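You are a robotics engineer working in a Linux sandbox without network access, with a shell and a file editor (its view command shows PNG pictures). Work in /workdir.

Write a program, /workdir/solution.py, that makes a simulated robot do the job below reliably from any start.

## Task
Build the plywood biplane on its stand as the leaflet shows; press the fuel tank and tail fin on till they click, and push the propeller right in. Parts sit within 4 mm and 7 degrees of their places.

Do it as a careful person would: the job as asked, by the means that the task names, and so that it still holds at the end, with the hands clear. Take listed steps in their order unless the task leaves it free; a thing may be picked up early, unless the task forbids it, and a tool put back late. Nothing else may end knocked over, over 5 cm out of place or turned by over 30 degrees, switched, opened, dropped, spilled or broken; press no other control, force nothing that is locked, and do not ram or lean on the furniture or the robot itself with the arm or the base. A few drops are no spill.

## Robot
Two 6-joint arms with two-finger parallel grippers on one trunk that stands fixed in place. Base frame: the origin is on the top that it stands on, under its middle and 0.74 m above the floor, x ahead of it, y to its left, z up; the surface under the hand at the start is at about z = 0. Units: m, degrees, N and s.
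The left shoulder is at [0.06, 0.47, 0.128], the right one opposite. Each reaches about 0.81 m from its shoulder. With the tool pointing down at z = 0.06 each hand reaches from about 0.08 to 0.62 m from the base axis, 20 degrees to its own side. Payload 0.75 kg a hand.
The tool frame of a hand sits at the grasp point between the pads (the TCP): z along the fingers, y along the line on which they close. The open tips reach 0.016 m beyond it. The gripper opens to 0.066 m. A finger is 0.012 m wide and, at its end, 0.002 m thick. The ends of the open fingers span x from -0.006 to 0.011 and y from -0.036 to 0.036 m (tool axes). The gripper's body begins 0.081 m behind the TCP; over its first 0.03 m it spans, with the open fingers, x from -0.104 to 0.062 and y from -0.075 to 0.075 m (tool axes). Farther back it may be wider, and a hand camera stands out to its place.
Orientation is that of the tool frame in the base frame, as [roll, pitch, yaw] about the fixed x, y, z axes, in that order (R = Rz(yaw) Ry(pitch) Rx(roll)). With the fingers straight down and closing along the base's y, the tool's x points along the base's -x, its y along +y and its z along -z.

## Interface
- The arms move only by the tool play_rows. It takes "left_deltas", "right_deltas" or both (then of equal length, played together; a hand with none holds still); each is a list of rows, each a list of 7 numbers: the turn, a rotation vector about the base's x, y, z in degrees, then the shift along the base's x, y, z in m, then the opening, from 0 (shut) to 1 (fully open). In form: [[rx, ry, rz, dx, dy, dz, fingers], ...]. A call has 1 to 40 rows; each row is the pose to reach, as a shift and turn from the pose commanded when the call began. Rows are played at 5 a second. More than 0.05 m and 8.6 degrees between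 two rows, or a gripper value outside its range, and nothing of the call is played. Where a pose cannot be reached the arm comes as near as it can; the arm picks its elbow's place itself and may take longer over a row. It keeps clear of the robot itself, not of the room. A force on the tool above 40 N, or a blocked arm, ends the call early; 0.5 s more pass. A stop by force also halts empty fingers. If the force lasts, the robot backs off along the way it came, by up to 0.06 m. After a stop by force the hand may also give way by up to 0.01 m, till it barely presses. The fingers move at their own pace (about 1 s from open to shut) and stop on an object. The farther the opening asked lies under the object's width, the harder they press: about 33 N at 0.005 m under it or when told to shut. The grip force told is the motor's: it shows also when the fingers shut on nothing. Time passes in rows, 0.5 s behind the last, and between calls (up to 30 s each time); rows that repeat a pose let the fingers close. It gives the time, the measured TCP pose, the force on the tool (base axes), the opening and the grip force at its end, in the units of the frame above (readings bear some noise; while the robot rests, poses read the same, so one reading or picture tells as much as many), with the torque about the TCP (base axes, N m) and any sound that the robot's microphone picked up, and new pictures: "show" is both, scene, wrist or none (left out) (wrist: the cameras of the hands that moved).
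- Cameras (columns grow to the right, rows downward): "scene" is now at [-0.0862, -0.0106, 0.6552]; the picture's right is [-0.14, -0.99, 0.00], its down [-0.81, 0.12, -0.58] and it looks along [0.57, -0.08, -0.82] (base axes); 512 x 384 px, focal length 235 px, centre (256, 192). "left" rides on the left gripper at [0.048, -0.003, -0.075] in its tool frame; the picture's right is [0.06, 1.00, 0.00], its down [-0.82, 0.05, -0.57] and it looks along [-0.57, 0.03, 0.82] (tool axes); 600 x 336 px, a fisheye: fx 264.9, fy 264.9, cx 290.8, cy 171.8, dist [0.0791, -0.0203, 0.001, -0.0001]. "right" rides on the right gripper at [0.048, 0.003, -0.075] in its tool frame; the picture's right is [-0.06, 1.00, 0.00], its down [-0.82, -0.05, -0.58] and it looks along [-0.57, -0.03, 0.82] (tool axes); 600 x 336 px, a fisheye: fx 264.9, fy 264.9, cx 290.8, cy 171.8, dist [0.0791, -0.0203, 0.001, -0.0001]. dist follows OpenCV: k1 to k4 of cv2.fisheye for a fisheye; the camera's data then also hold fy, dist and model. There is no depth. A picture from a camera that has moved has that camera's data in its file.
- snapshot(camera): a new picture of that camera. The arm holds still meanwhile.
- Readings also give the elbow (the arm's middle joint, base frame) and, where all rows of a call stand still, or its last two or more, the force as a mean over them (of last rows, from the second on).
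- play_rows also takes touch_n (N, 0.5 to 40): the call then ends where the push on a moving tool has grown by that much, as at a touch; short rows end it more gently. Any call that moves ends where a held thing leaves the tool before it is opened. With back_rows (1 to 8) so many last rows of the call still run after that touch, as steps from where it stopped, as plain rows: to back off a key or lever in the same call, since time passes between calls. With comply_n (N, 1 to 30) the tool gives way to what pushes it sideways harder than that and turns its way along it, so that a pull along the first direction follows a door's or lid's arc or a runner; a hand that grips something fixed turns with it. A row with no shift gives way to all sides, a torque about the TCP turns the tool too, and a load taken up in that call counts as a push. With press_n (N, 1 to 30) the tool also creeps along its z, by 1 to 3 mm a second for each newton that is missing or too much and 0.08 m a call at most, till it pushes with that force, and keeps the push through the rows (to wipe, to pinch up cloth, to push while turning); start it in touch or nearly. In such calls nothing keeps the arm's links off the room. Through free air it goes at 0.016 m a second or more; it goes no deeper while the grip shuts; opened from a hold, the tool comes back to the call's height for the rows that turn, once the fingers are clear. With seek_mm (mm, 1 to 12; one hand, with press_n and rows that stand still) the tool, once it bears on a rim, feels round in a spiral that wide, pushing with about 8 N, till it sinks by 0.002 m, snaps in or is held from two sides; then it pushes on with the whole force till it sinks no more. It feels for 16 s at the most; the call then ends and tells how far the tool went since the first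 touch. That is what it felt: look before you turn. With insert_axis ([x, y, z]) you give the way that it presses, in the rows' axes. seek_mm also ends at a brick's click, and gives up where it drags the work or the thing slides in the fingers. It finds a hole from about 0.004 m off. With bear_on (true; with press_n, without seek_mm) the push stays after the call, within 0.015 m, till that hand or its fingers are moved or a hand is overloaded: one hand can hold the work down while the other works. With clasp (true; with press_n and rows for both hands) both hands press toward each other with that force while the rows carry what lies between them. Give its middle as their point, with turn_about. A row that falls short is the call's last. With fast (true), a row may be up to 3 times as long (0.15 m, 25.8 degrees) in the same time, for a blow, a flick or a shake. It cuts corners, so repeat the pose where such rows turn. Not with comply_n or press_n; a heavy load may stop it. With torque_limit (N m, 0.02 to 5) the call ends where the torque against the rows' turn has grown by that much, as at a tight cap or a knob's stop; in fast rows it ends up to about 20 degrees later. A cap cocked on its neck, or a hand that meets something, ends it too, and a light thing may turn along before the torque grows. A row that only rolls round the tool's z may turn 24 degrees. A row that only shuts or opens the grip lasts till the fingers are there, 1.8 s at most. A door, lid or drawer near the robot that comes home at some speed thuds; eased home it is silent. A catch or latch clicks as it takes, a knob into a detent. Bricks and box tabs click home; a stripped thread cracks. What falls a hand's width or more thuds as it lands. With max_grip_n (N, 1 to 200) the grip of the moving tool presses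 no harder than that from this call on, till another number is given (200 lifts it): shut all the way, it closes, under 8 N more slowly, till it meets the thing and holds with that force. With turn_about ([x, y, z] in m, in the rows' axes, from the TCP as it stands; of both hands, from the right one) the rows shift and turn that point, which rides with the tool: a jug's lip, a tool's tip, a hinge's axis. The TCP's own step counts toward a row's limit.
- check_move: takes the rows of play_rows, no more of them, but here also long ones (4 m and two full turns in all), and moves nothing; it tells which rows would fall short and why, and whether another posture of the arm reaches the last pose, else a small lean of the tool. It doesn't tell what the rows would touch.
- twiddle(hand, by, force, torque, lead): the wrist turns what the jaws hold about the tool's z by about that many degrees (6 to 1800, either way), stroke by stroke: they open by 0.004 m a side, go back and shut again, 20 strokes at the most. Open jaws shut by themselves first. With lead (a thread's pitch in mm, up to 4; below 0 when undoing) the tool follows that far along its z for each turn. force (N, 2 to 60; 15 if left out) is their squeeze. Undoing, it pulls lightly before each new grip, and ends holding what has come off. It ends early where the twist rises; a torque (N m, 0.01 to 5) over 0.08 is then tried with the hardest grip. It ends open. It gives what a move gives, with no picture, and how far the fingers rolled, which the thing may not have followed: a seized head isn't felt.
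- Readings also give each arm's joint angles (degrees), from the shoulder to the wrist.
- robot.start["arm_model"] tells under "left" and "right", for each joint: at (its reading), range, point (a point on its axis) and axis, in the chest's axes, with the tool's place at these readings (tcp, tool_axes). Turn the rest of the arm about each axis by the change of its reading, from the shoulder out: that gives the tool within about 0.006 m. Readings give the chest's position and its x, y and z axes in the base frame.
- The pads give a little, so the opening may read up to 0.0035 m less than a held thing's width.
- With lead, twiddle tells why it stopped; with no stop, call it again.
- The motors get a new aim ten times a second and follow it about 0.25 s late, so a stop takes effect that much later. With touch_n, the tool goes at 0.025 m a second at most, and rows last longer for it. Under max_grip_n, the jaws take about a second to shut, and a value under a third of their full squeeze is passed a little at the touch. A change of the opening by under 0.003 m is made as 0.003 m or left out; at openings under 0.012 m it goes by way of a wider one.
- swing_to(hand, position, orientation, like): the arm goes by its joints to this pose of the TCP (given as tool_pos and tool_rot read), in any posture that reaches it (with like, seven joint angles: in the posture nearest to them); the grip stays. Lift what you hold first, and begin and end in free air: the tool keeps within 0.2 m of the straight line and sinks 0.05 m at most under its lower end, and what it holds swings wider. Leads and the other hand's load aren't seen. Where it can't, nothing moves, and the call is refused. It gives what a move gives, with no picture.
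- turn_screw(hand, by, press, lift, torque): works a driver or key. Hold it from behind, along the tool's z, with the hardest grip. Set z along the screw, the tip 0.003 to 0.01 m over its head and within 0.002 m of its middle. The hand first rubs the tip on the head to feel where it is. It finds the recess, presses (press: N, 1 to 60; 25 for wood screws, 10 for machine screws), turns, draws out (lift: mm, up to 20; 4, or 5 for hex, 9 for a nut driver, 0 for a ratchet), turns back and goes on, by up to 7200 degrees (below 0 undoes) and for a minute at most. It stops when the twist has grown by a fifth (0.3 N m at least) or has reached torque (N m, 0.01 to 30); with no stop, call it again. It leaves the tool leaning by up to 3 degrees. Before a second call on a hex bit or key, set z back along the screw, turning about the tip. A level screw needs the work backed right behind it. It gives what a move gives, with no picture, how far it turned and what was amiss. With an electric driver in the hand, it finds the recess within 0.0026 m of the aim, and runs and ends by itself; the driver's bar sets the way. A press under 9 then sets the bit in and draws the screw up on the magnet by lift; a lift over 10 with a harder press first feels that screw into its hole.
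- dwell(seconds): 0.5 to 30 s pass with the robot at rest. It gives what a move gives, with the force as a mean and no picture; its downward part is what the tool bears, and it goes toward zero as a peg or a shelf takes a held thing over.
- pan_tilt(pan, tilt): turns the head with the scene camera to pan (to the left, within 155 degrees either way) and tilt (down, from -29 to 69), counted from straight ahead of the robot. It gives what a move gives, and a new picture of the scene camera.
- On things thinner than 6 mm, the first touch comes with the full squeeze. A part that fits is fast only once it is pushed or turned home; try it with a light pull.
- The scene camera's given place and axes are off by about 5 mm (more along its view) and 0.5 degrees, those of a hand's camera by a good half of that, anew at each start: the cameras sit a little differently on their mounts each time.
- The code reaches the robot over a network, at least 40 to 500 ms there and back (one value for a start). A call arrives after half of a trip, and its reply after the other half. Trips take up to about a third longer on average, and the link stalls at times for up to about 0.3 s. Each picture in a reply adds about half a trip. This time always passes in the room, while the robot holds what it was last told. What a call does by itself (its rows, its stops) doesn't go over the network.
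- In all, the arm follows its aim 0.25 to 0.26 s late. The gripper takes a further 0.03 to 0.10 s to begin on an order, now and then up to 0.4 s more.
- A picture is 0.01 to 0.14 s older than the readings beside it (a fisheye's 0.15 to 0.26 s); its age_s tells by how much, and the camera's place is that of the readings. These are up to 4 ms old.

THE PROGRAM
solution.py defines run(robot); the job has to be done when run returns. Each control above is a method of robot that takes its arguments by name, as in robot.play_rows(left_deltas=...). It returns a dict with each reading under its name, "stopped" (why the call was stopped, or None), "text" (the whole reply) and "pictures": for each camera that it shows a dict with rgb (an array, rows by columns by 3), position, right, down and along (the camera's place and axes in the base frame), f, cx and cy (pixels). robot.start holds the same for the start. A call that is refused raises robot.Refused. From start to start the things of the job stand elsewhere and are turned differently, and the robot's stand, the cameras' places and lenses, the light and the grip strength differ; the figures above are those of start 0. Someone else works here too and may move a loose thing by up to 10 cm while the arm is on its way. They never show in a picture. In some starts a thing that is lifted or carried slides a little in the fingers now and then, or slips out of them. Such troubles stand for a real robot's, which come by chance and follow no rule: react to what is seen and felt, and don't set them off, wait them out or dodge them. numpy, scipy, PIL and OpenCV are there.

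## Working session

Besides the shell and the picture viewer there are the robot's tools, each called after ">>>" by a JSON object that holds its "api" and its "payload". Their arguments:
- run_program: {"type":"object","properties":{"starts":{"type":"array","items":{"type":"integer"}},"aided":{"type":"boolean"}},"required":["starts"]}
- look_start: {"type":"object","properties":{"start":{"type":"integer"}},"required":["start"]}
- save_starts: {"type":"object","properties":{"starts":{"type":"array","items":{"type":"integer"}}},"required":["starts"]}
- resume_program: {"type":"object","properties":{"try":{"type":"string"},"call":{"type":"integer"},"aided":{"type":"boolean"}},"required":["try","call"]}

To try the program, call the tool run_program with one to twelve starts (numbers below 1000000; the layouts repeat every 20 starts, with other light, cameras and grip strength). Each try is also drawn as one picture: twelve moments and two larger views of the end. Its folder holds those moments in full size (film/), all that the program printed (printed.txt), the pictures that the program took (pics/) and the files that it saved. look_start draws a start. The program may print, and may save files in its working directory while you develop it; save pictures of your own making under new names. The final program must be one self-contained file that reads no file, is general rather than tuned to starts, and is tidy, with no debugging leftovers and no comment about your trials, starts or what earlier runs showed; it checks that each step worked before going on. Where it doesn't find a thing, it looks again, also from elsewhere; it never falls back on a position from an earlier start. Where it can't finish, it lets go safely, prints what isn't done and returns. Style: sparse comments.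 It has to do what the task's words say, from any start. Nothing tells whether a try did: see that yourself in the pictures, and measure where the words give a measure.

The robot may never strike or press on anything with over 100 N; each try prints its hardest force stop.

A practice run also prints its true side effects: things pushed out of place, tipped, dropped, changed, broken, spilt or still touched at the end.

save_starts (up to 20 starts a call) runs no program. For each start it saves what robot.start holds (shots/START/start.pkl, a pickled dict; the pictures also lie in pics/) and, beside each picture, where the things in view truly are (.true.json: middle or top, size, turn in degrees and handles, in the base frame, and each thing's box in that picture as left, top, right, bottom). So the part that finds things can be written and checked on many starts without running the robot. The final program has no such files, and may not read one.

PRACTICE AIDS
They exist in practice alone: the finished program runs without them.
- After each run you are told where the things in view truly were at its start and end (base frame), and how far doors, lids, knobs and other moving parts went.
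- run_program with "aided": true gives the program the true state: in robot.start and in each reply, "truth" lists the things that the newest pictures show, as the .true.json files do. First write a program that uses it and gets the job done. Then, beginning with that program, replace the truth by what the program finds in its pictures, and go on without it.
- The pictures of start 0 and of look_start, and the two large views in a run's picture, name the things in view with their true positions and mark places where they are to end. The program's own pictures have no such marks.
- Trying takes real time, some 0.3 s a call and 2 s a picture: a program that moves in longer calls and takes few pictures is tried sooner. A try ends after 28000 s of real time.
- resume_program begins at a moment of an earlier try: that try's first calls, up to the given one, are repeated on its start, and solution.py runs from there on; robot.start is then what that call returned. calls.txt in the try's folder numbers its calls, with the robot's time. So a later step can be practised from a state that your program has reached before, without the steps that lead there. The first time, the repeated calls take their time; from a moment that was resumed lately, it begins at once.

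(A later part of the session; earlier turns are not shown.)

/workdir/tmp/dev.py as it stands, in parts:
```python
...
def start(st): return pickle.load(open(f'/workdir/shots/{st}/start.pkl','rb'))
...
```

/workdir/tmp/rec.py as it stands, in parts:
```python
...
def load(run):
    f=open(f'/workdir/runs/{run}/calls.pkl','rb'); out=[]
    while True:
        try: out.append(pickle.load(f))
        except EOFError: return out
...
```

```bash
cd /workdir && cat src/i_job.py
```

```text
from h_find import *
# ---------------------------------------------------------------- the job

LOOSENESS = spread(np.array([.2, .2, .3]), np.array([.5, 1.1, .6]))


class Fitting:
    """Joins a held part to its bearer: one corner of the joint goes in first and feels for the walls.

    A stage is the corner's place (x, y and height in mm from the joint's entry), the tilt and the push (N).
    """

    def __init__(self, job, arm, thing, corner):
        self.job, self.rig, self.arm, self.thing, self.part, self.corner = job, job.rig, arm, thing, PARTS[thing.name], corner
        self.axes, self.tip = self.part.mouth[:3, :3], apply(self.part.mouth, np.r_[corner * self.part.size / 2, 0])
        self.inward, self.depth = corner * (1 if self.part.male else -1), self.part.depth / MM
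        self.stage, self.entered = None, False

    def tool(self, stage):
        shift = self.axes @ (stage[:3] * MM + self.part.depth * Z)
        return self.job.goal(self.thing, self.entered) @ pose(p=shift) @ tilted(self.part, self.corner, stage[3]) @ inv(self.thing.T)

    def place(self):
        return ((apply(inv(self.job.goal(self.thing)) @ self.thing.pose(), self.tip) - self.tip) @ self.axes - self.part.depth * Z) / MM

    def go(self, place, tilt, push=(0, 0, 0), rows=8, tail=4):
        stage = np.r_[place, tilt, push]
        stages = np.linspace(self.stage, stage, rows + 1)[1:]
        pushes = stages[:, 4:] @ (self.job.goal(self.thing)[:3, :3] @ self.axes).T
        self.rig.follow(self.arm, [self.tool(s) for s in stages], apply(self.thing.T, self.tip), pushes, tail)
        self.stage = stage

    def look(self, touched=True):
        bearer = self.job.bearer(self.thing)
        self.job.watch(self.arm, self.thing, touched, bearer)
        if not (bearer.seen or self.job.stand.seen):
            raise Trouble('the %s is not where it should be' % bearer.name)
        return self.place()

    def hover(self):
        rig, arm, aside = self.rig, self.arm, -2.6 * self.inward
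        self.stage = np.r_[aside, 14, 1, 0, 0, 0]
        if norm(self.place()) > 40:
            rig.travel(arm, self.tool(self.stage + [0, 0, 20, 0, 0, 0, 0]))
            self.look(False)
        rig.glide(arm, self.tool(self.stage), tail=4)
        self.look(False)
        self.stage[2] = 4
        for _ in range(3):
            rig.settle(arm, self.tool(self.stage), MM, apply(self.thing.T, self.tip), 1)
            if abs(self.look(False)[:2] - aside).max() < 1.3:
                break

    def enter(self):
        self.hover()
        self.go(np.r_[self.stage[:2], -.5], 1, -2 * Z)
        beyond = np.full(2, .6)
        for rows in (12, 6, 6, 6):
            self.go(np.r_[beyond * self.inward, -1], 1, np.r_[.2 * self.inward, -2], rows)
            place = self.look()
            short = -place[:2] * self.inward
            if place[2] < (-2.3 if short.max() < .7 else -3.4) or short.min() < -2:
                break
            beyond += np.clip(short + .8, 0, 2)
        return place[2] < -2.2

    def slide(self):
        x, y, z = self.stage[:3] = self.place()
        self.go([x / 2, y / 2, z - .5], 0, np.r_[.1 * self.inward, -2], rows=10)
        height = self.look()[2] + self.depth
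        self.entered = True
        if self.thing.name == 'upper wing' and height < self.depth - 1:
            # Lifted clear, the struts stand upright again.
            self.go([0, 0, 10 - self.depth], 0, rows=5, tail=8)
            self.look()
            self.go([0, 0, 5 - self.depth], 0, -Z, rows=6, tail=6)
            return self.look()[2] + self.depth < 9
        for force in (2.5, 4, 6):
            if height < (3.3 if self.thing.name in SNAPPING else 1) or height > self.depth - 1:
                break
            self.stage[2] = height - self.depth
            self.go([0, 0, -self.depth], 0, -force * Z, rows=6 + int(height), tail=6)
            height = self.look()[2] + self.depth
        return height < min(4, self.depth / 2)

    def snap(self):
        for force in (11, 17, 24):
            if self.rig.clicks == self.thing.clicks:
                self.go([0, 0, -self.depth], 0, -force * Z)
        self.go([0, 0, -self.depth], 0, -Z)
        self.look()

    def withdraw(self):
        self.go([0, 0, 10], 0, rows=10 - int(self.place()[2]) // 2)
        if self.look()[2] < 2:
            raise Trouble('the %s is stuck' % self.thing.name)


class Job(Finder):
    def __init__(self, robot):
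        super().__init__(Rig(robot))
        self.stand, self.done, self.tried = self.furniture['stand'], [], []
        self.stand.place = pose()
        for thing in self.parts:
            thing.place, thing.clicks, thing.stuck = PARTS[thing.name].place.copy(), 0, False
        self.parts[4].place[0, 3] *= -1

    def bearer(self, thing):
        return next(t for t in [self.stand] + self.parts if t.name == PARTS[thing.name].on)

    def goal(self, thing, upright=False):
        """Where a part belongs: on its bearer as that stands, or as it would stand if nothing tilted it."""
        bearer = self.parts[1] if upright and thing.name == 'upper wing' else self.bearer(thing)
        T = bearer.pose()
        if upright and bearer is not self.stand:
            mouth = PARTS[bearer.name].mouth
            G = self.goal(bearer, True) @ mouth
            T = G @ pose(rz(rotvec((inv(G) @ T @ mouth)[:3, :3])[2])) @ inv(mouth)
        return T @ inv(bearer.place) @ thing.place

    def misfit(self, thing):
        """How far a part's joint is aside, short of home, and turned."""
        mouth = PARTS[thing.name].mouth
        d = between(pose(), inv(self.goal(thing) @ mouth) @ thing.pose() @ mouth)
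        return norm(d[:2]), d[2], norm(d[3:])

    def joined(self, thing):
        aside, short, turned = self.misfit(thing)
        return aside < 4 * MM and -4 * MM < short < PARTS[thing.name].depth - MM and turned < 12 * DEG

    def home(self, thing, tolerance):
        return thing.seen and self.joined(thing) and self.misfit(thing)[1] < tolerance and self.misfit(thing)[2] < 5 * DEG

    def shaken(self):
        self.stand.loosen(spread(np.array([1, 1, .01]), np.array([.02, .02, .5])))
        for thing in self.done:
            thing.relax(inv(thing.parent.place) @ thing.place, LOOSENESS, .7)

    def watch(self, arm, thing, touched=False, *others):
        """Looks at a part in the hand, or about to be, and at the model."""
        if touched:
            self.shaken()
        if thing is arm.held:
            if arm.empty():
                raise Trouble('the %s has slipped out' % thing.name)
            thing.loosen(spread(.3, .6) if touched else spread(.1, .2), arm.pose() @ pose(p=PAD))
        self.rig.look(arm, thing, self.stand, *others)
        if not thing.seen:
            raise Trouble('the %s is not where it should be' % thing.name)

    def take(self, arm, thing, grip):
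        rig = self.rig

        def target(back=0.):
            return backed(thing.pose() @ grip.T, back)

        self.tried.append((arm, grip))
        rig.fingers(arm, grip.opening)
        rig.travel(arm, target(.05))
        self.watch(arm, thing)
        rig.glide(arm, target(.024), tail=4)
        self.watch(arm, thing)
        rig.settle(arm, target(), 1.2 * MM, tries=2)
        rig.fingers(arm, 0)
        if abs(arm.width + 1.5 * MM - grip.width) > 3.5 * MM:
            thing.found = thing.parent in rig.arms
            raise Trouble('the fingers did not close on the %s' % thing.name)
        thing.attach(arm)
        thing.loosen(*thing.doubt())
        thing.loosen(spread(1.5, 2), arm.pose() @ pose(p=PAD))
        arm.held, arm.grip, thing.stuck = thing, grip, False
        self.world.constrain(about(-apply(target(), PAD))[:3].T.dot(arm.pose()[:3, 1])[None] @ (thing.jacobian() - arm.jacobian()),
                             -apply(thing.T @ grip.T, PAD)[1:2], np.eye(1) * (.4 * MM) ** 2)

    def release(self, arm):
        rig = self.rig
        rig.glide(arm, arm.pose(), tail=6)
        arm.held = None
        rig.fingers(arm, arm.width + 13 * MM)
        rig.glide(arm, backed(arm.pose(), .04))

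    def leave(self, thing):
        """Notes that a part is left on its joint, down which it may slide."""
        short, part = max(self.misfit(thing)[1], 0), PARTS[thing.name]
        thing.attach(self.bearer(thing))
        thing.T = shifted(thing.T, -short / 2 * part.out * (part.out @ Z))
        thing.loosen(spread(.4 + abs(part.out) * (1 + short / MM / 2), 1.5))

    def put_down(self, arm):
        """Lays a held part on a free spot of the table."""
        rig, thing, options = self.rig, arm.held, []
        others, R = self.world.bodies(arm, thing), thing.pose()[:3, :3]
        for up, yaw in itertools.product([*rests(thing.name), R[2]], range(-180, 180, 30)):
            level = rz(yaw * DEG) @ upright(R @ up) @ R
            for x, y in itertools.product(np.arange(.12, .46, .055), np.arange(-.33, .34, .055)):
                T = pose(level, (x, y, 2 * MM - (thing.shape.corners @ level[2]).min())) @ inv(thing.T)
                tipping = 6 * all(up @ rest < .99 for rest in rests(thing.name))
                options.append((strain(arm, [T]) + 2 * T[2, 2] + tipping + 2 * norm(between(arm.pose(), T)[:3]), T))
        for margin in (.04, .015):
            for cost, T in sorted(options, key=lambda o: o[0]):
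                load = [(thing.shape, T @ thing.T)]
                if cost < np.inf and gap(load, others + FIXTURES, margin) >= margin and rig.room(arm, ik(arm.side, T), others, .002, arm.width + .013) > 0:
                    rig.travel(arm, shifted(T, .03 * Z))
                    rig.glide(arm, T)
                    thing.attach(None)
                    thing.loosen(spread(3, 5))
                    return self.release(arm)
        raise Trouble('no place to lay the %s down' % thing.name)

    def fetch(self, thing):
        """Gets a part into the hand that can fit it."""
        rig = self.rig
        for _ in range(5):
            plan = Planner(rig, thing, self.goal(thing)).plan(self.tried)
            arm, grip, _ = plan[0]
            if arm.held is not thing:
                rig.park(rig.other(arm))
                self.take(arm, thing, grip)
                self.retreat(arm)
            elif len(plan) == 1:
                return arm
            else:
                giver, (arm, grip, meeting) = arm, plan[1]
                rig.travel(giver, meeting @ inv(thing.T))
                self.watch(giver, thing)
                self.take(arm, thing, grip)
                self.release(giver)
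                rig.park(giver)
            self.watch(arm, thing)
        raise Trouble('no grip to fit the %s with' % thing.name)

    def seat(self, arm, thing):
        planner = Planner(self.rig, thing, self.goal(thing))
        alike = planner.best_seating(arm, Grip(inv(thing.T), arm.grip.width, 0))[1]
        thing.attach(arm, inv(alike))
        thing.clicks = self.rig.clicks
        corners = planner.corners(arm, Grip(inv(thing.T), arm.grip.width, 0), self.goal(thing))
        for _, corner in (corners * 5)[:5]:
            fitting = Fitting(self, arm, thing, corner)
            if fitting.enter() and fitting.slide():
                if thing.name in SNAPPING:
                    fitting.snap()
                self.leave(thing)
                self.release(arm)
                return self.watch(arm, thing, True, self.bearer(thing))
            fitting.withdraw()
        raise Trouble('the %s does not go on' % thing.name)

    def poking(self, point, axes, width):
        """An arm, and a pose in which its fingertips, open along one of the axes, can press down on a point."""
        options, obstacles = [], self.world.bodies(*self.rig.arms)
        for arm, axis, sign, lean in itertools.product(self.rig.arms, axes, (1, -1), range(-45, 46, 15)):
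            approach = turn(axis * lean * DEG) @ -Z
            R = np.c_[np.cross(axis * sign, approach), axis * sign, approach]
            tip = np.array([4 - 4.9 * np.sign(round(R[2, 0], 2)), 0, 16]) * MM
            T = pose(R, point - R @ tip)
            options.append((strain(arm, [T, shifted(T, .03 * Z)]) + abs(lean) / 15, arm, T, tip))
        for cost, arm, T, tip in sorted(options, key=lambda o: o[0]):
            if cost < np.inf and all(self.rig.room(arm, ik(arm.side, shifted(T, up * Z)), obstacles, .004, width) > .002 for up in (.004, .03)):
                return arm, T, tip
        raise Trouble('no way to press')

    def press(self, thing, forces):
        """Presses a part down with the fingertips, harder each time, till it clicks."""
        rig, (point, axes, width), clicks = self.rig, PARTS[thing.name].spot, self.rig.clicks
        point, width = np.array(point) * MM, width * MM
        arm, T, tip = self.poking(apply(thing.pose(), point), [self.stand.pose()[:3, :3] @ axis for axis in axes], width)

        def target(height=0.):
            return shifted(T, apply(thing.pose(), point) - apply(T, tip) + height * Z)

        rig.park(rig.other(arm))
        rig.travel(arm, target(.03))
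        self.watch(arm, thing, True)
        rig.fingers(arm, width)
        rig.glide(arm, target(.008), tail=4)
        rig.look(arm, thing)
        rig.settle(arm, target(.003), MM, tip, 2)
        for before, force in zip([0, *forces], forces):
            rig.follow(arm, [target()] * 8, tip, np.outer(np.linspace(before, force, 8), -Z), 4)
            if rig.clicks > clicks:
                break
        rig.follow(arm, [target()] * 8, tip, np.outer(np.linspace(force, 0, 8), -Z), 0)
        rig.glide(arm, target(.03))
        self.leave(thing)
        self.inspect(thing, self.bearer(thing))

    def fit(self, thing):
        if thing.parent not in self.rig.arms:
            self.locate(thing)
        if thing.parent is not self.bearer(thing) or thing.stuck or not self.joined(thing):
            self.seat(self.fetch(thing), thing)
        silent = thing.name in SNAPPING and thing.clicks == self.rig.clicks
        if not (silent or self.home(thing, 1.5 * MM)):
            self.inspect(thing, self.bearer(thing))
        if thing.seen and self.joined(thing) and (silent or not self.home(thing, 1.5 * MM)):
            self.press(thing, (12, 19, 26, 32) if thing.name in SNAPPING else (6,))
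        silent = thing.name in SNAPPING and thing.clicks == self.rig.clicks
        if not self.home(thing, (1 if silent else 2.3) * MM):
            thing.stuck = True
            raise Trouble('the %s is not home' % thing.name)
        thing.relax(inv(thing.parent.place) @ thing.place, LOOSENESS, .5)
        self.done.append(thing)

    def retreat(self, arm):
        """Draws a hand, with what it holds, back from what is near."""
        rig, thing = self.rig, arm.held
        if thing:
            way = self.goal(thing)[:3, :3] @ PARTS[thing.name].out if self.joined(thing) else Z
            return rig.glide(arm, shifted(arm.pose(), .04 * way))
        if arm.opening == 0 and arm.width > 2 * MM:
            rig.fingers(arm, arm.width + 13 * MM)
        if rig.room(arm, arm.q + arm.bias, self.world.bodies(arm), .02) < .015:
            rig.glide(arm, backed(arm.pose(), .04))

    def recover(self, thing):
        """After a mishap: finds out what the hands still hold, and gets them clear."""
        rig = self.rig
        rig.call('dwell', seconds=1)
        holders = [arm for arm in rig.arms if arm.held and not arm.empty()]
        for arm in rig.arms:
            arm.held = thing if arm in holders and (arm is thing.parent or thing.parent not in holders) else None
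            if arm.held and arm is not thing.parent:
                thing.attach(arm)
        if thing.parent in rig.arms and not holders:
            if self.joined(thing):
                self.leave(thing)
            else:
                thing.attach(None)
                thing.found = False
        for arm in sorted(rig.arms, key=lambda arm: arm.held is not None):
            if arm.held is None or rig.room(arm, arm.q + arm.bias, self.world.bodies(arm, thing), .03, load=(thing.shape, thing.T)) < .03:
                self.retreat(arm)
        if holders:
            self.look_over()

    def build(self, last=10):
        for thing in self.parts[len(self.done):last]:
            self.tried = []
            for attempt in range(10):
                try:
                    if attempt:
                        self.recover(thing)
                    if thing.parent in self.rig.arms:
                        self.regain(thing, attempt % 3 == 0)
                    self.fit(thing)
                    break
                except (Trouble, self.rig.robot.Refused) as trouble:
                    print(trouble)
            else:
                raise Trouble('giving up on the %s' % thing.name)

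    def regain(self, thing, afresh):
        """Sees how a part lies in the hand; if that fails, or if it is to be gripped afresh, lays it down."""
        arm = thing.parent
        thing.loosen(*thing.doubt())
        self.rig.look(arm, thing)
        if afresh or not thing.seen:
            self.put_down(arm)
```

```bash
cd /workdir && cat tmp/devjob.py tmp/fake.py tmp/p1.py tmp/ev.sh tmp/ll.sh tmp/v.py; cat tmp/t4.py tmp/t9.py tmp/t10.py
```

```text
import sys,os,traceback,time,pickle; sys.path[:0]=['/workdir/src','/workdir/tmp']
from dev import *
import i_job
from i_job import *
from rec import *
LOG=open('log.txt','w',buffering=1); os.makedirs('ov',exist_ok=True)
ST={'n0':0,'rec':None,'cpu':0}
def say(*a):
    r=ST['rec']; print('%d'%(ST['n0']+r.n),'%.0f'%getattr(r,'last',r.start).get('t',0),*a,file=LOG)
def wrap(cls,name,after=None,before=None):
    f=getattr(cls,name)
    def g(*a,**k):
        if before: before(*a,**k)
        r=f(*a,**k)
        if after: after(r,*a,**k)
        return r
    setattr(cls,name,g)
def overlay(pic,rig,focus):
    t=time.process_time(); n=ST['n0']+ST['rec'].n
    im=draw(pic,rig.world,1.5,things=[t for t in rig.world.things if t.fit is not None or t in focus])
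    cv2.putText(im,str(n),(200,20),0,.6,(0,255,255),2); cv2.imwrite('ov/%d.jpg'%n,im); ST['cpu']+=time.process_time()-t
    say('  look',' '.join('%s%s:%.2f/%d'%('*'*(t in focus),t.name[:5],t.fit.support,t.fit.count) for t in rig.world.things if t.fit is not None and (t.fit.count or t in focus)))
wrap(Rig,'look',lambda r,rig,arm,*focus:overlay(r,rig,focus))
wrap(Rig,'look_round',lambda r,rig,*a:overlay(r,rig,()))
def called(r,rig,control,**k):
    e=extra(r) if control!='snapshot' else ''
    if r.get('stopped') or 'heard' in e or 'reach' in e or 'click' in e: say('  !!',control,e[:300])
wrap(Rig,'call',called)
wrap(Finder,'identify',lambda r,s,t,*a,**k:say(' identify',t.name,r,(t.centre()*1e3).round(0),t.pose()[2,:3].round(2)))
wrap(Planner,'plan',lambda r,s,*a:say(' plan',s.thing.name,'%.1f'%s.cost,[(a.side,round(g.width*1e3),(apply(g.T,PAD)*1e3).round().tolist(),g.T[:3,2].round(1).tolist()) for a,g,_ in r]))
wrap(Job,'take',lambda r,s,arm,t,g:say(' took',t.name,'w %.1f'%(arm.width*1e3),(between(g.T,inv(t.T))*[1e3,1e3,1e3,57,57,57]).round(1)))
def fl(r,s,*a):
    M=inv(s.job.goal(s.thing)@tilted(s.part,s.corner,s.stage[3]))@s.thing.pose()
    say('   stage',s.stage.round(1),'read',s.read.round(1),'seen',r.round(1),'rot',(rotvec(M[:3,:3])/DEG).round(1),'S',(s.job.stand.pose()[:2,3]*1e3).round(1))
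wrap(Fitting,'look',fl,lambda s,*a:setattr(s,'read',s.place()))
def err(job,t): 
    M=inv(job.stand.pose()@t.place)@t.pose(); return np.r_[(apply(M,t.shape.mid)-t.shape.mid)*1e3,rotvec(M[:3,:3])/DEG].round(1)
def save(job,tag):
    rob=job.rig.robot; job.rig.robot=None; n=ST['n0']+ST['rec'].n
    pickle.dump((n,job),open('state_%s.pkl'%tag,'wb')); job.rig.robot=rob; say('saved',tag,'call',ST['rec'].n)
def begin(robot,state=None):
    ST['rec']=robot=Rec(robot)
    if state is None: return Job(robot)
    ST['n0'],job=pickle.load(open('/workdir/runs/'+state,'rb')); job.rig.robot=robot
    for t in job.world.things: t.shape=SHAPES.get(t.name)
    job.rig.__dict__.setdefault('clicks',0); job.rig.__dict__.setdefault('boldness',0); job.__dict__.setdefault('tried',[])
    for t in job.parts: t.__dict__.setdefault('clicks',0); t.__dict__.setdefault('stuck',False)
    for t in job.done:
        if t.parent is not job.bearer(t): t.attach(job.bearer(t))
    return job
def resumed(robot,run,k,n,step=None):
    """State k of a run, replayed up to its call n; then the real robot takes over."""
    R=Replay(run); job=begin(R,'%s/state_%s.pkl'%(run,k)); R.n=ST['n0']; R.C=R.C[:n+1]; F={}
    wrap(Fitting,'__init__',lambda r,s,*a:F.update(f=s))
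    cmd={}
    wrap(Rig,'play',lambda r,rig,arm,*a,**k:cmd.update({arm:arm.command}))
    try: (step or (lambda j:j.fit(j.parts[k])))(job)
    except End: pass
    ST['n0']=n; ST['rec']=job.rig.robot=Rec(robot); return job,F.get('f')
def side_view(rig,b,point,azs,dists=(.16,.19,.22),elevs=(10,20,30)):
    obst=rig.world.bodies(b); C=[]
    for az,roll,up,elev,dist in itertools.product(azs,(0,180),(-15,0,15),elevs,dists):
        d=rz(az*DEG)@ry(elev*DEG)@X; d2=rz(az*DEG)@ry((elev+up)*DEG)@X; right=unit(np.cross(d2,Z)); R=np.c_[right,np.cross(d2,right),d2]@rz(roll*DEG)
        Tt=pose(R,point-d*dist)@inv(b.camera.T); q=ik(b.side,Tt)
        if reachable(q) and rig.room(b,q,obst,.03,partner=rig.other(b).q)>.014: C.append((.2*abs(q[3])+.2*abs(q[5])+abs(up)*.01+elev*.03+dist*20,(az,elev,dist),Tt))
    c=min(C,key=lambda c:c[0]); rig.travel(b,c[2]); return c[1]
def tru(job,names=('lower wing','fuselage','wing strut','upper wing')):
    T=ST['rec'].truth or []
    return ' '.join('%s z%s t%d'%(t['name'][:3],[round(z*1e3) for z in t['foot_top_z']],t['tilt']) for n in names for t in T if t['name']==n)
def errs(job,P): return ' '.join('%s%s'%(p.name[:2],err(job,p)[[0,2,4,5]]) for p in P)
def named(cls,name):
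    wrap(cls,name,before=lambda s,*a,**k:say(' >',name,*[getattr(x,'name',x) for x in a]))
for n in('recover','put_down','press','search','look_over'): named(Job,n)
for n in('snap','withdraw'): named(Fitting,n)
_T=Trouble.__init__
def _ti(s,*a): Exception.__init__(s,*a); ST['rec'] and say(' TROUBLE',*a)
Trouble.__init__=_ti
wrap(Job,'fit',lambda r,s,t:(say('DONE',t.name,err(s,t),'clicks',s.rig.clicks),save(s,len(s.done))))
def main(job,first=0,last=10):
    i_job.print=lambda *a:None
    try:
        if not job.stand.found: job.survey(); save(job,0)
        job.build(last)
    except Exception: say(traceback.format_exc()); print(traceback.format_exc()[-200:])
    say('cpu',time.process_time(),ST['cpu']); print('done',len(job.done))
# contact-free stand-in for logic tests: python3 tmp/fake.py START [START..]
import sys,os; sys.path[:0]=['/workdir/src','/workdir/tmp','/workdir']
from dev import *
from h_find import *
def lying(t,n):
    if t['tilt']<5: return tpose(t)
    sh=SHAPES[n]; best=None; box=np.array(list(itertools.product(*zip(sh.lo,sh.hi))))
    for ax in (Y,-Y,X,-X)[:2 if n=='fin' else 4]:
        R=rz(t['yaw']*DEG)@turn(ax*t['tilt']*DEG); e=abs(np.ptp(box@R[2])-np.ptp(t['foot_top_z']))
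        if best is None or e<best[0]: best=e,R
    T=pose(best[1],t['centre']-best[1]@sh.mid); T[2,3]-=apply(T,sh.corners)[:,2].min(); return T
class Fake:
    class Refused(Exception): pass
    def __init__(s,st):
        s.start=S=start(st); s.t=0; s.things=[[NAMES.get(t['name'],t['name']),lying(t,NAMES.get(t['name'],t['name']))] for t in truth(st)]
        s.T={h:pose(Rotation.from_euler('xyz',S[h+'_tool_rot'],degrees=True).as_matrix(),S[h+'_tool_pos']) for h in('left','right')}
        s.cmd=dict(s.T); s.w={h:.066 for h in s.T}; s.held={h:None for h in s.T}; s.mount={h:inv(s.T[h])@Camera.stated(S['pictures'][h]) for h in s.T}
        s.head=Camera.stated(S['pictures']['scene']); s.rays={}; s.hook=None
        s.start=dict(S,pictures={c:s.picture(c) for c in('left','right','scene')})
    bias={'left':0,'right':0}
    def true(s,h): return fk(h,ik(h,s.T[h])+s.bias[h])
    def picture(s,c):
        d=dict(s.start['pictures'][c]); V=s.head if c=='scene' else s.true(c)@s.mount[c]; h,w=d['rgb'].shape[:2]
        if c not in s.rays: s.rays[c]=Picture(d,Camera(World(),'c',pose(),np.eye(6))).rays(np.stack(np.meshgrid(np.arange(w*1.),np.arange(h*1.)),-1)).reshape(-1,3)
        B=[(SHAPES[n],T) for n,T in s.things]+[b for k in s.T for b in hand(s.true(k),s.w[k])[:2+(k!=c)]]
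        _,_,_,m,n=cast(B,V[:3,3],s.rays[c]@V[:3,:3].T)
        rgb=np.array([c[0] for c in COLOURS.values()])[m]*(.62+.38*np.maximum(n[:,2:],0)+.1*n[:,:1]+.06*n[:,1:2])
        V=s.head if c=='scene' else s.T[c]@s.mount[c]
        d.update(rgb=(cv2.GaussianBlur(rgb.reshape(h,w,3),(0,0),.7)+np.random.normal(size=(h,w,3))*2).clip(0,255).astype(np.uint8),position=V[:3,3],right=V[:3,0],down=V[:3,1],along=V[:3,2]); return d
    def reply(s,**k):
        r=dict(t=s.t,stopped=None,text='',**k)
        for h,T in s.T.items(): r.update({h+'_tool_pos':T[:3,3],h+'_tool_rot':Rotation.from_matrix(T[:3,:3]).as_euler('xyz',degrees=True),h+'_width':s.w[h],h+'_contact_force':np.zeros(3)})
        return r
    def snapshot(s,camera): return dict(pictures={camera:s.picture(camera)},text='')
    def pan_tilt(s,pan,tilt): s.head=pose(rz(pan*DEG)@ry(tilt*DEG)@np.array([[0,0,1],[-1,0,0],[0,-1,0]]),s.head[:3,3]); return s.reply(pictures={'scene':s.picture('scene')})
    def goto(s,h,T):
        s.cmd[h]=T; q=ik(h,T); s.T[h]=fk(h,q-SAG*gravity_torques(h,q))
        if s.held[h]: s.held[h][0][1]=s.true(h)@s.held[h][1]
    def swing_to(s,hand,position,orientation): s.goto(hand,pose(Rotation.from_euler('xyz',orientation,degrees=True).as_matrix(),position)); return s.reply()
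    def dwell(s,seconds): return s.reply()
    def play_rows(s,show=None,left_deltas=None,right_deltas=None,**k):
        for h,R in(('left',left_deltas),('right',right_deltas)):
            if R is None: continue
            R=np.array(R); assert len(R)<=40 and 0<=R[:,6].min() and R[:,6].max()<=1; r=R[-1]; s.t+=len(R)/5+.6
            s.goto(h,nudged(s.cmd[h],np.r_[r[3:6],r[:3]*DEG])); w=r[6]*.066
            if s.held[h] and w>s.w[h]:
                t=s.held[h][0]; s.held[h]=None
                if t[0] in PARTS and not any(x and x[0] is t for x in s.held.values()):
                    St=[T for n,T in s.things if n=='stand'][0]
                    for G in (St@(PARTS[t[0]].place*np.where(np.arange(16).reshape(4,4)==3,sg,1))@a for sg in(1,-1) for a in PARTS[t[0]].alike):
                        if norm(between(G,t[1])*[1,1,1,.1,.1,.1])<.012: t[1]=G
            if not s.held[h]:
                for t in s.things if w<s.w[h] else():
                    y=np.linspace(-s.w[h]/2,s.w[h]/2,200); p=apply(inv(t[1])@s.true(h),PAD+y[:,None]*Y); y=y[np.min([c.distance(p) for c in SHAPES[t[0]].pieces],0)<MM]
                    if len(y) and np.ptp(y)-2*MM>w: w=np.ptp(y)-3*MM; s.held[h]=t,shifted(inv(s.true(h))@t[1],-Y*(y[0]+y[-1])/2); s.goto(h,s.cmd[h]); break
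                s.w[h]=w
        if s.hook: s.hook(s)
        return s.reply()
if __name__=='__main__':
    st=int(sys.argv[1]); d='/tmp/f%d'%st; os.system('rm -rf '+d); os.makedirs(d); os.chdir(d)
    import solution; F=Fake(st)
    if len(sys.argv)>2:
        job=pickle.load(open('/workdir/runs/'+sys.argv[2],'rb'))[1]; TH=[t for t in job.world.things if t.name in SHAPES and t.found]
        F.things=[[t.name,t.pose()] for t in TH]
        for a in job.rig.arms:
            h=a.side; F.T[h]=a.tool; F.cmd[h]=a.tool if a.command is None else a.command; F.w[h]=a.width; F.mount[h]=a.camera.T
            if a.held: F.held[h]=F.things[TH.index(a.held)],a.held.T
        F.bias={a.side:a.bias for a in job.rig.arms}
    solution.run(F)
from devjob import *
def bracing(self, thing):
    rig, fuselage, holds, pushes = self.rig, self.bearer(thing), [], []
    obstacles = self.world.bodies(*rig.arms)
    for arm in rig.arms:
        for y, lean, sign in itertools.product((12, 24, 35), range(-15, 61, 15), (1, -1)):
            approach = rx(-lean * DEG) @ -Z
            R = np.c_[np.cross(sign * X, approach), sign * X, approach]
            G = pose(R, np.array([0, y, 18]) * MM - R @ PAD); T = fuselage.pose() @ G
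            cost = strain(arm, [T, backed(T, .05)]) + abs(lean - 15) / 30
            if cost < np.inf and all(rig.room(arm, ik(arm.side, backed(T, b)), obstacles, .004, .032) > .002 for b in (0, .02, .05)):
                holds.append((cost, arm, G))
        for roll, lean, side in itertools.product((0, 90, 180, 270), (19, 30, 45), (0, -20, 20)):
            R = ry(side * DEG) @ rx(lean * DEG) @ DOWN @ rz(roll * DEG)
            tip = np.array([4, 0, 9]) * MM; n = Y @ R; k = np.argmax(abs(n[:2])); tip[k] += np.sign(n[k]) * (7, 4.4)[k] * MM
            if lean > 19: tip = np.array([4, 0, 15]) * MM; tip[k] += np.sign(n[k]) * (5, 2.3)[k] * MM
            G = pose(R, np.array([0, -17.5, 10]) * MM - R @ tip); T = self.goal(thing) @ G
            cost = strain(arm, [T, shifted(T, -.05 * self.goal(thing)[:3, 1])]) + (lean - 19) / 8 + abs(side) / 30 + 2 * (roll % 180 > 0)
            if cost < np.inf: pushes.append((cost, arm, G, tip, (roll, lean, side)))
    for cost, h, p in sorted(((h[0] + p[0], h, p) for h in holds for p in pushes if h[1] is not p[1]), key=lambda o: o[0]):
        H, P = fuselage.pose() @ h[2], self.goal(thing) @ p[2]; qp = ik(p[1].side, P)
        if all(rig.room(h[1], ik(h[1].side, T), hand(P, 0), .02, .032, partner=qp) > .015 for T in (H, backed(H, .05))):
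            say('bracing %.1f' % cost, h[1].side, (apply(h[2], PAD) * 1e3).round(), h[2][:3, 2].round(2), p[4]); return h[1], h[2], p[1], p[2], p[3]
    raise Trouble('no way to push the propeller in')
def state(job,thing,tag=''):
    a,b=job.rig.arms; say('   ',tag,'misfit',(np.array(job.misfit(thing))*[1e3,1e3,57]).round(1),'fus',err(job,job.bearer(thing)),'S',(job.stand.pose()[:2,3]*1e3).round(1),'F',a.force.round(0),b.force.round(0),tru(job,('fuselage',)))
def push_in(self, thing, forces=(3, 6, 10, 14, 18, 22)):
    rig, fuselage = self.rig, self.bearer(thing)
    holder, G, pusher, P, tip = bracing(self, thing)
    def target(back=0.):
        return self.goal(thing) @ pose(p=-(back + self.misfit(thing)[1]) * Y) @ P
    rig.park(holder)
    rig.travel(pusher, target(.03)); rig.look(pusher, thing, fuselage, self.stand); rig.fingers(pusher, 0)
    rig.fingers(holder, .032)
    rig.travel(holder, backed(fuselage.pose() @ G, .05)); rig.look(holder, fuselage, self.stand)
    rig.glide(holder, backed(fuselage.pose() @ G, .024), tail=4); rig.look(holder, fuselage, self.stand)
    rig.settle(holder, fuselage.pose() @ G, MM, tries=2); rig.fingers(holder, 0)
    self.shaken(); rig.look(holder, fuselage, self.stand); say('holder width', holder.width)
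    rig.glide(pusher, target(.008), tail=4); rig.look(pusher, thing, fuselage, self.stand)
    rig.settle(pusher, target(.002), MM, tip, 2); state(self, thing, 'before')
    H, ahead, before = holder.pose(), fuselage.pose()[:3, 1], 0
    T0=target(); G0=self.goal(thing); back=np.zeros(3)
    stop=False
    for force in [*forces, 0]:
        if stop and force: continue
        T = shifted(G0 @ pose(p=-np.clip(self.misfit(thing)[1],0,.02) * Y) @ P, back*(force>0)); Hk=shifted(H,back*(force>0)); ramp = np.linspace(before, force, 8 if force else 16)[:, None]; before = force
        rig.play({holder: rig.commands(holder, [Hk] * len(ramp), PAD, -ramp * ahead - np.minimum(ramp / 3, 2.5) * Z, 4),
                  pusher: rig.commands(pusher, [T] * len(ramp), tip, ramp * ahead, 4)})
        A = fuselage.pose()[:3, :3]; d=apply(holder.pose(), PAD) - apply(H, PAD); back=back-.7*d*[1,1,0]
        if norm(d)>.025 and force: say('too far',d); before=force; forces=[]; stop=True
        say('force', force, 'holder', ((apply(holder.pose(), PAD) - apply(H, PAD)) @ A * 1e3).round(1), (between(H, holder.pose())[3:] @ A / DEG).round(1),
            'pusher', ((apply(pusher.pose(), tip) - apply(T0, tip)) @ A * 1e3).round(1), (between(T0, pusher.pose())[3:] @ A / DEG).round(1))
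        self.shaken(); self.stand.loosen(spread(np.array([3, 3, .01]), np.array([.02, .02, 1.5]))); self.leave(thing); thing.loosen(spread(np.array([.2, 3, .2]), np.array([1, 4, 1])))
        for arm in (holder, pusher):
            k = np.arange(12, 18) + arm.at.start; self.world.cov[k, k] += (.4 * DEG) ** 2
            rig.look(arm, thing, fuselage, self.stand)
        state(self, thing)
    rig.glide(pusher, target(.02)); self.release(holder); rig.park(holder); self.inspect(thing, fuselage); state(self, thing, 'end')
def trial(job):
    rig=job.rig; thing=job.parts[9]; fus=job.parts[2]
    for b in rig.arms:
        try:
            az=np.degrees(np.arctan2(*fus.pose()[1::-1,1])); rig.park(rig.other(b)); say('side',side_view(rig,b,apply(fus.pose(),np.array([0,-.083,.019])),[az,az-30,az+30],(.13,.15),(30,45))); rig.fingers(b,WIDEST); rig.look(b,fus); break
        except Exception as e: say('no side view',e)
    job.tried=[]; job.locate(thing); arm=job.fetch(thing)
    go=Fitting.go
    Fitting.go=lambda s,place,tilt,push=(0,0,0),rows=8,tail=4:go(s,place,tilt,np.array(push)*.35,rows,tail)
    planner=Planner(rig,thing,job.goal(thing)); alike=planner.best_seating(arm,Grip(inv(thing.T),arm.grip.width,0))[1]; thing.attach(arm,inv(alike))
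    corners=planner.corners(arm,Grip(inv(thing.T),arm.grip.width,0),job.goal(thing))
    for _,corner in (corners*3)[:3]:
        f=Fitting(job,arm,thing,corner); say('corner',corner)
        if f.enter():
            f.slide()
            if f.place()[2]<-5: break
        f.withdraw()
    else: return
    save(job,'in'); job.leave(thing); job.release(arm); job.watch(arm,thing,True,fus); state(job,thing,'released'); save(job,'rel')
    push_in(job,thing)
# events only: ev.sh RUNPREFIX [from] [to]
for r in $(ls -d /workdir/runs/$1 2>/dev/null || ls -d /workdir/runs/$1*); do echo "== $r"; awk -v a=${2:-0} -v b=${3:-99999} '($1+0>=a && $1+0<=b)' $r/log.txt | grep -E 'DONE|TROUBLE| > |!!' | sed -E 's/ +/ /g; s/\[ /[/g; s/ \]/]/g; s/^([0-9]+) 0 /\1 /; s/ clicks 0//' | awk '{k=$0; sub(/^[0-9]+ [0-9]* ?/,"",k); if(c[k]++<2) print}' | cut -c1-${W:-150}; done
awk -v a=$2 -v b=$3 '($1+0>=a && $1+0<=b)' /workdir/runs/$1/log.txt | grep -v saved | sed -E 's/ +/ /g; s/\[ /[/g; s/ \]/]/g; s/^([0-9]+) 0 /\1 /; s/read \[[^]]*\] //; s/ wing :[^ ]*//; s/ (fin|tank|prope|tailp|strut|under):[^ ]*//g' | cut -c1-${W:-140}
# tile overlays: v.py RUN n n n ... [cCOLS] [sSCALE]
import os,sys,cv2,numpy as np,glob; sys.path.insert(0,'/workdir/tmp')
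from dev import tile
run=sorted(glob.glob('/workdir/runs/'+sys.argv[1]+'*'))[0] if not sys.argv[1].startswith('/') else sys.argv[1]; A=sys.argv[2:]
A=[a if not a.isdigit() else str(min((int(f[:-4]) for f in os.listdir(run+'/ov')),key=lambda n:abs(n-int(a)+.1))) for a in A]
o={a[0]:a[1:] for a in A if not a[0].isdigit()}; sc=float(o.get('s',.7)); ims=[cv2.imread(f'{run}/ov/{a}.jpg') for a in A if a[0].isdigit()]
if 'z' in o: x,y,w,h=map(int,o['z'].split(',')); ims=[i[y:y+h,x:x+w] for i in ims]
tile([cv2.resize(i,None,fx=sc,fy=sc,interpolation=cv2.INTER_AREA if sc<1 else cv2.INTER_CUBIC) for i in ims],int(o.get('c',2)),'/workdir/tmp/o.png')
import sys; sys.path[:0]=['/workdir/src','/workdir/tmp']
from dev import *
from h_find import *
STEPS=[('undercarriage',1),('lower wing',1),('fuselage',1),('strut',1),('strut',-1),('upper wing',1),('tank',1),('tailplane',1),('fin',1),('propeller',1)]
def tp(t,n):
    if t['tilt']<5: return tpose(t)
    sh=SHAPES[n]; best=None
    for ax in (X,-X,Y,-Y):
        R=rz(t['yaw']*DEG)@turn(ax*t['tilt']*DEG); c=apply(pose(R),np.array(list(itertools.product(*zip(sh.lo,sh.hi)))))
        e=abs(np.ptp(c[:,2])-(t['foot_top_z'][1]-t['foot_top_z'][0]))
        if best is None or e<best[0]: best=e,R
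    T=pose(best[1],t['centre']-best[1]@sh.mid); T[2,3]-=apply(T,sh.corners)[:,2].min(); return T
for st in map(int,sys.argv[1:]):
    class R: start=start(st)
    rig=Rig(R); w=rig.world; TH=[Thing(w,NAMES.get(t['name'],t['name']),tp(t,NAMES.get(t['name'],t['name'])),spread(1,1)) for t in truth(st)]
    S=[t for t in TH if t.name=='stand'][0]; out=[]; t0=time.time()
    rig.wall=max(.545,max(apply(t.pose(),t.shape.corners)[:,1].max() for t in TH)+.07)
    for n,sg in STEPS:
        th=[t for t in TH if t.name==n][0]; TH.remove(th); place=PARTS[n].place.copy(); place[0,3]*=sg
        P=Planner(rig,th,S.pose()@place)
        try:
            p=P.plan(); a,g,_=p[-1]; c,al=P.best_seating(a,g); lean=np.degrees(np.arccos(-(al@g.T)[2,2]))
            out.append('%s:%s%d/%.1f'%(n[:2],''.join(x[0].side[0].upper() for x in p),round(lean),P.cost))
        except Trouble: out.append(n[:4]+':FAIL')
        th.T=S.pose()@place
    print(st,' '.join(out),'t%.0f'%(time.time()-t0),flush=True)
import sys; sys.path[:0]=['/workdir/src','/workdir/tmp']
from dev import *
from h_find import *
from fake import lying
STEPS=[('undercarriage',1),('lower wing',1),('fuselage',1),('strut',1),('strut',-1),('upper wing',1),('tank',1),('tailplane',1),('fin',1),('propeller',1)]
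def scene(st,name):
    class R: start=start(st)
    rig=Rig(R); w=rig.world; TH=[Thing(w,NAMES.get(t['name'],t['name']),lying(t,NAMES.get(t['name'],t['name'])),spread(1,1)) for t in truth(st)]
    S=[t for t in TH if t.name=='stand'][0]
    rig.wall=max(.545,max(apply(t.pose(),t.shape.corners)[:,1].max() for t in TH)+.07)
    for n,sg in STEPS:
        th=[t for t in TH if t.name==n][0]; TH.remove(th); place=PARTS[n].place.copy(); place[0,3]*=sg
        if n==name: return rig,th,S,place
        th.T=S.pose()@place
if __name__=='__main__':
  for a in sys.argv[1:]:
    st,name=a.split(':'); rig,th,S,place=scene(int(st),name); c=th.centre()
    print(a,(c*1e3).round(),'r',[round(norm((c-s)[:2])*1e3) for s in SHOULDER.values()],'in stand',(apply(inv(S.pose()),c)*1e3).round(),'S',(S.pose()[:2,3]*1e3).round(),'yaw %.0f'%np.degrees(np.arctan2(S.T[1,0],S.T[0,0])),th.pose()[2,:3].round(2))
    for b in (0,.008,.016,.03):
        rig.boldness=b; P=Planner(rig,th,S.pose()@place)
        n=[sum(P.picking(arm,g)<np.inf for g in grips(name)) for arm in rig.arms]
        try: p=P.plan(); r='%.1f'%P.cost,[(a.side,round(g.width*1e3),g.T[:3,2].round(1).tolist()) for a,g,_ in p]
        except Trouble: r='FAIL'
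        print('   ',b,'picks',n,r)
        if r!='FAIL': break
from t9 import *
def top(rig,extra=(),c=(.27,0),half=(.5,.25),sc=800):
    o=np.array([c[0],c[1],3.]); w,h=int(half[0]*2*sc),int(half[1]*2*sc)
    u,v=np.meshgrid(np.arange(w),np.arange(h)); p=np.stack([c[0]+half[1]-v/sc,c[1]+half[0]-u/sc,0*u],-1).reshape(-1,3)-o
    _,_,_,m,n=cast(rig.world.bodies(*rig.arms)+FEET+list(extra),o,p/norm(p,axis=1)[:,None])
    return (np.array([c[0] for c in COLOURS.values()])[m]*(.62+.38*np.maximum(n[:,2:],0))).reshape(h,w,3)[...,::-1].astype(np.uint8)
if __name__=='__main__':
  ims=[]
  for a in sys.argv[1:]:
    st,name=a.split(':'); rig,th,S,place=scene(int(st),name); ims.append(top(rig,c=th.centre(),half=(.2,.17),sc=1000)); out=[]
    for arm in rig.arms:
        for g in grips(name):
            T=th.pose()@g.T
            if T[2,2]>.05 or strain(arm,[T,backed(T,.05),shifted(T,.04*Z)])==np.inf: continue
            H=hand(T,g.opening); G=[(gap(H,t.bodies(),.02),t.name) for t in rig.world.things if t is not th and t not in rig.arms]+[(min(apply(B,s.corners)[:,2].min() for s,B in H),'floor')]
            out.append((round(min(G)[0]*1e3,1),min(G)[1],arm.side,round(g.width*1e3),T[:3,2].round(1).tolist()))
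    print(a,*sorted(out)[::-1][:5],sep='\n  ')
  cv2.imwrite('/workdir/tmp/o.png',np.hstack(ims))
```

```bash
cd /workdir && cat tmp/rec.py tmp/ed.py; python3 -c "
import pickle;S=pickle.load(open('shots/0/start.pkl','rb'));print([k for k in S]); print(S['left_joint angles'])"; bash tmp/ev.sh 023 | cut -c1-120 | head -150
```

```text
import pickle, time, atexit
class Rec:
    """Records all calls and replies (dev only)."""
    def __init__(s,robot): s.r=robot; s.start=robot.start; s.Refused=robot.Refused; s.f=open('calls.pkl','wb'); pickle.dump(('start',{},robot.start),s.f); s.n=0; s.last=robot.start; s.truth=robot.start.get('truth')
    def __getattr__(s,k):
        def f(**kw):
            r=getattr(s.r,k)(**kw); s.n+=1; s.last=r; pickle.dump((k,kw,r),s.f); s.f.flush()
            if r.get('truth'): s.truth=r['truth']
            return r
        return f
def load(run):
    f=open(f'/workdir/runs/{run}/calls.pkl','rb'); out=[]
    while True:
        try: out.append(pickle.load(f))
        except EOFError: return out
def extra(r): return ' | '.join(l for l in r['text'].split('\n') if not l.startswith(('left_','right_','chest','head','t:','left joints','right joints')))
class End(BaseException): pass
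class Replay:
    """Gives the recorded replies again, whatever is asked."""
    class Refused(Exception): pass
    def __init__(s,run): s.C=load(run); s.start=s.C[0][2]; s.n=0
    def __getattr__(s,k):
        def f(**kw):
            s.n+=1
            if s.n>=len(s.C) or s.C[s.n][0]!=k: raise End('call %d %s'%(s.n,k))
            return s.C[s.n][2]
        return f
def sub(f,a,b,n=1):
    f='/workdir/src/'+f if '/' not in f else f
    s=open(f).read(); assert s.count(a)==n,(f,a,s.count(a)); open(f,'w').write(s.replace(a,b))
['stopped', 'text', 't', 'left_tool_pos', 'left_tool_rot', 'left_contact_force', 'left_torque', 'left_width', 'left_finger_force', 'left_joint angles', 'left_elbow', 'right_tool_pos', 'right_tool_rot', 'right_contact_force', 'right_torque', 'right_width', 'right_finger_force', 'right_joint angles', 'right_elbow', 'chest position', 'chest axes', 'head pan, tilt', 'pictures', 'arm_model']
[51.6, 14.8, 0.0, 72.8, 0.0, 93.8, 51.3]
== /workdir/runs/023_start1
12 > search fuselage
19 > search tank
25 > search fin
62 DONE undercarriage [-0.1 0. -0.1 0.1 0. -0.1]
97 DONE lower wing [-0.3 -0.3 0.1 0.2 0.2 -0.4]
132 DONE fuselage [-0.4 -1.1 0.3 0.5 -0.1 -0.1]
160 DONE strut [0.3 0.7 -0.4 0.3 -0. 0.6]
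191 TROUBLE the lower wing is not where it should be
191 > recover strut
193 490 > look_over
226 DONE strut [-0. -1.4 -0.2 0.4 0.2 0.8]
263 DONE upper wing [0.1 -0.1 -0. -0.2 -0.1 0.5]
291 > snap
300 > press tank (12, 19, 26, 32)
311 791 !! play_rows stops so far: 1, the hardest at 40 N | stopped in row 5 (left hand): the force on the tool passed i
311 791 TROUBLE a move ended early: stopped in row 5 (left hand): the force on the tool passed its limit at 40 N (the re
311 791 > recover tank
316 > press tank (12, 19, 26, 32)
327 834 !! play_rows stops so far: 2, the hardest at 40 N | stopped in row 12 (left hand): the force on the tool passed 
327 834 TROUBLE a move ended early: stopped in row 12 (left hand): the force on the tool passed its limit at 40 N (the r
327 834 > recover tank
348 DONE tank [-0.6 -0.7 0.7 0.3 -0.5 0.1]
358 915 TROUBLE the fingers did not close on the tailplane
358 915 > recover tailplane
359 917 > search tailplane
374 958 TROUBLE the fingers did not close on the tailplane
374 958 > recover tailplane
375 960 > search tailplane
502 1324 TROUBLE giving up on the tailplane
== /workdir/runs/023_start15
13 > search tank
19 > search fin
59 DONE undercarriage [0.1 0.2 -0.3 0.1 -0. 0.]
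90 DONE lower wing [0.4 0.3 0.3 0.3 0.4 0.1]
125 DONE fuselage [0.4 0.1 -0.2 -0. 0.2 0.2]
150 > withdraw
152 TROUBLE the strut is stuck
152 > recover strut
154 380 > look_over
181 DONE strut [10. 4.1 -6.3 -2.6 9.5 -0.1]
217 DONE strut [0.2 -1.1 -0.4 0.6 -0.1 0.2]
251 > press upper wing (6,)
265 TROUBLE the upper wing is not home
265 > recover upper wing
300 DONE upper wing [0.1 -0.4 0.4 0. -0.2 0.2]
330 > withdraw
341 > snap
350 > press tank (12, 19, 26, 32)
362 880 !! play_rows stops so far: 1, the hardest at 40 N | stopped in row 8 (right hand): the force on the tool passed 
362 880 TROUBLE a move ended early: stopped in row 8 (right hand): the force on the tool passed its limit at 40 N (the r
362 880 > recover tank
367 > press tank (12, 19, 26, 32)
378 923 !! play_rows stops so far: 2, the hardest at 40 N | stopped in row 11 (right hand): the force on the tool passed
378 923 TROUBLE a move ended early: stopped in row 11 (right hand): the force on the tool passed its limit at 40 N (the 
378 923 > recover tank
400 DONE tank [0.2 -1. 0.5 0.5 -0.5 0.7]
417 TROUBLE the tailplane is not where it should be
417 > recover tailplane
418 1033 > look_over
482 DONE tailplane [6.4 -0.8 0.6 -0.1 -0.2 -0.1]
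485 TROUBLE no way to bring the fin to its place
485 > recover fin
488 TROUBLE no way to bring the fin to its place
488 > recover fin
512 TROUBLE giving up on the fin
== /workdir/runs/023_start2
13 > search undercarriage
20 > search tank
26 > search fin
61 DONE undercarriage [-0. -0. -0. 0.1 -0.1 -0.1]
86 > withdraw
103 DONE lower wing [0.3 -0.1 0.3 -0.3 0.1 0.2]
135 DONE fuselage [-0.3 -0.1 0.1 0.1 0. 0.3]
164 DONE strut [0.2 1.3 -0.4 -0.2 0.1 1.1]
196 DONE strut [-0.5 1.2 0.5 -0.1 -0.3 -0.4]
233 DONE upper wing [0.2 -0.1 0.2 0.1 -0. -0.1]
263 > withdraw
280 > snap
289 > press tank (12, 19, 26, 32)
299 683 !! play_rows stops so far: 1, the hardest at 41 N | stopped in row 7 (left hand): the force on the tool passed i
299 683 TROUBLE a move ended early: stopped in row 7 (left hand): the force on the tool passed its limit at 41 N (the re
299 683 > recover tank
304 > press tank (12, 19, 26, 32)
320 DONE tank [0.1 0.1 0.6 -0.1 0.2 -0.8]
328 752 !! play_rows left hand out of reach, approached as far as the arm can: row 7 (row 7: the arm would meet the robo
328 752 TROUBLE a move ended early: out of reach
328 752 > recover tailplane
340 778 !! play_rows left hand out of reach, approached as far as the arm can: row 2 (row 2: the arm would meet the robo
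340 778 TROUBLE a move ended early: out of reach
340 778 > recover tailplane
352 804 !! play_rows left hand out of reach, approached as far as the arm can: row 2 (row 2: the arm would meet the robo
364 831 !! play_rows left hand out of reach, approached as far as the arm can: row 1 (row 1: the arm would meet the robo
376 857 !! play_rows left hand out of reach, approached as far as the arm can: row 2 (row 2: the arm would meet the robo
388 883 !! play_rows left hand out of reach, approached as far as the arm can: row 2 (row 2: the arm would meet the robo
400 909 !! play_rows left hand out of reach, approached as far as the arm can: row 2 (row 2: the arm would meet the robo
412 936 !! play_rows left hand out of reach, approached as far as the arm can: row 2 (row 2: the arm would meet the robo
436 988 TROUBLE giving up on the tailplane
== /workdir/runs/023_start3
13 > search undercarriage
19 > search fuselage
26 > search tank
32 > search fin
71 DONE undercarriage [0.1 -0.1 -0.1 0.1 0. -0.]
93 > withdraw
108 > withdraw
129 DONE lower wing [-0.2 0.2 0.2 -0.1 -0.1 0.]
141 320 !! play_rows stopped in row 8 (left hand): the held thing left the tool; the commanded pose is now the measured 
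141 320 TROUBLE a move ended early: stopped in row 8 (left hand): the held thing left the tool; the commanded pose is no
141 320 > recover fuselage
143 323 > search fuselage
196 430 !! play_rows left hand out of reach, approached as far as the arm can: row 1 (row 1: joint 5 at its end (1 is at
196 430 TROUBLE a move ended early: out of reach
196 430 > recover fuselage
197 432 > look_over
222 DONE fuselage [-0.3 -0.5 0. 0.1 -0.1 -0.3]
252 DONE strut [0.5 -0.4 -0.4 0.2 0.1 -0.1]
283 DONE strut [0.1 1.8 0.2 0.1 0.3 -1.4]
331 DONE upper wing [0.4 0.1 0.5 0.1 -0. -0.5]
340 728 !! play_rows left hand out of reach, approached as far as the arm can: row 2 (row 2: the arm would meet the robo
340 728 TROUBLE a move ended early: out of reach
340 728 > recover tank
350 751 !! play_rows left hand out of reach, approached as far as the arm can: row 3 (row 3: the arm would meet the robo
350 751 > recover tank
383 > snap
392 > press tank (12, 19, 26, 32)
403 867 !! play_rows stops so far: 1, the hardest at 40 N | stopped in row 7 (left hand): the force on the tool passed i
403 867 TROUBLE a move ended early: stopped in row 7 (left hand): the force on the tool passed its limit at 40 N (the re
408 > press tank (12, 19, 26, 32)
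419 904 !! play_rows stops so far: 2, the hardest at 40 N | stopped in row 8 (left hand): the force on the tool passed i
419 904 TROUBLE a move ended early: stopped in row 8 (left hand): the force on the tool passed its limit at 40 N (the re
435 939 !! play_rows stops so far: 3, the hardest at 40 N | stopped in row 8 (left hand): the force on the tool passed i
435 939 TROUBLE a move ended early: stopped in row 8 (left hand): the force on the tool passed its limit at 40 N (the re
451 974 !! play_rows stops so far: 4, the hardest at 40 N | stopped in row 7 (left hand): the force on the tool passed i
451 974 TROUBLE a move ended early: stopped in row 7 (left hand): the force on the tool passed its limit at 40 N (the re
467 1009 !! play_rows stops so far: 5, the hardest at 40 N | stopped in row 7 (left hand): the force on the tool passed 
483 1045 !! play_rows stops so far: 6, the hardest at 40 N | stopped in row 8 (left hand): the force on the tool passed 
499 1081 !! play_rows stops so far: 7, the hardest at 40 N | stopped in row 7 (left hand): the force on the tool passed 
515 1117 !! play_rows stops so far: 8, the hardest at 40 N | stopped in row 7 (left hand): the force on the tool passed 
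515 1117 TROUBLE giving up on the tank
== /workdir/runs/023_start5
13 > search tank
19 > search fin
60 DONE undercarriage [-0.1 -0. -0. -0. -0. 0.]
97 DONE lower wing [0.5 -0.3 0.3 0.5 0.1 0.]
129 DONE fuselage [-0.4 -0.1 -0. 0.1 -0.1 0.2]
163 DONE strut [-0.5 2.3 -0.3 -0.2 -0.2 1.7]
195 DONE strut [0.2 2.1 -0.5 -0.3 0.1 -1.3]
216 TROUBLE the upper wing is not where it should be
216 > recover upper wing
```

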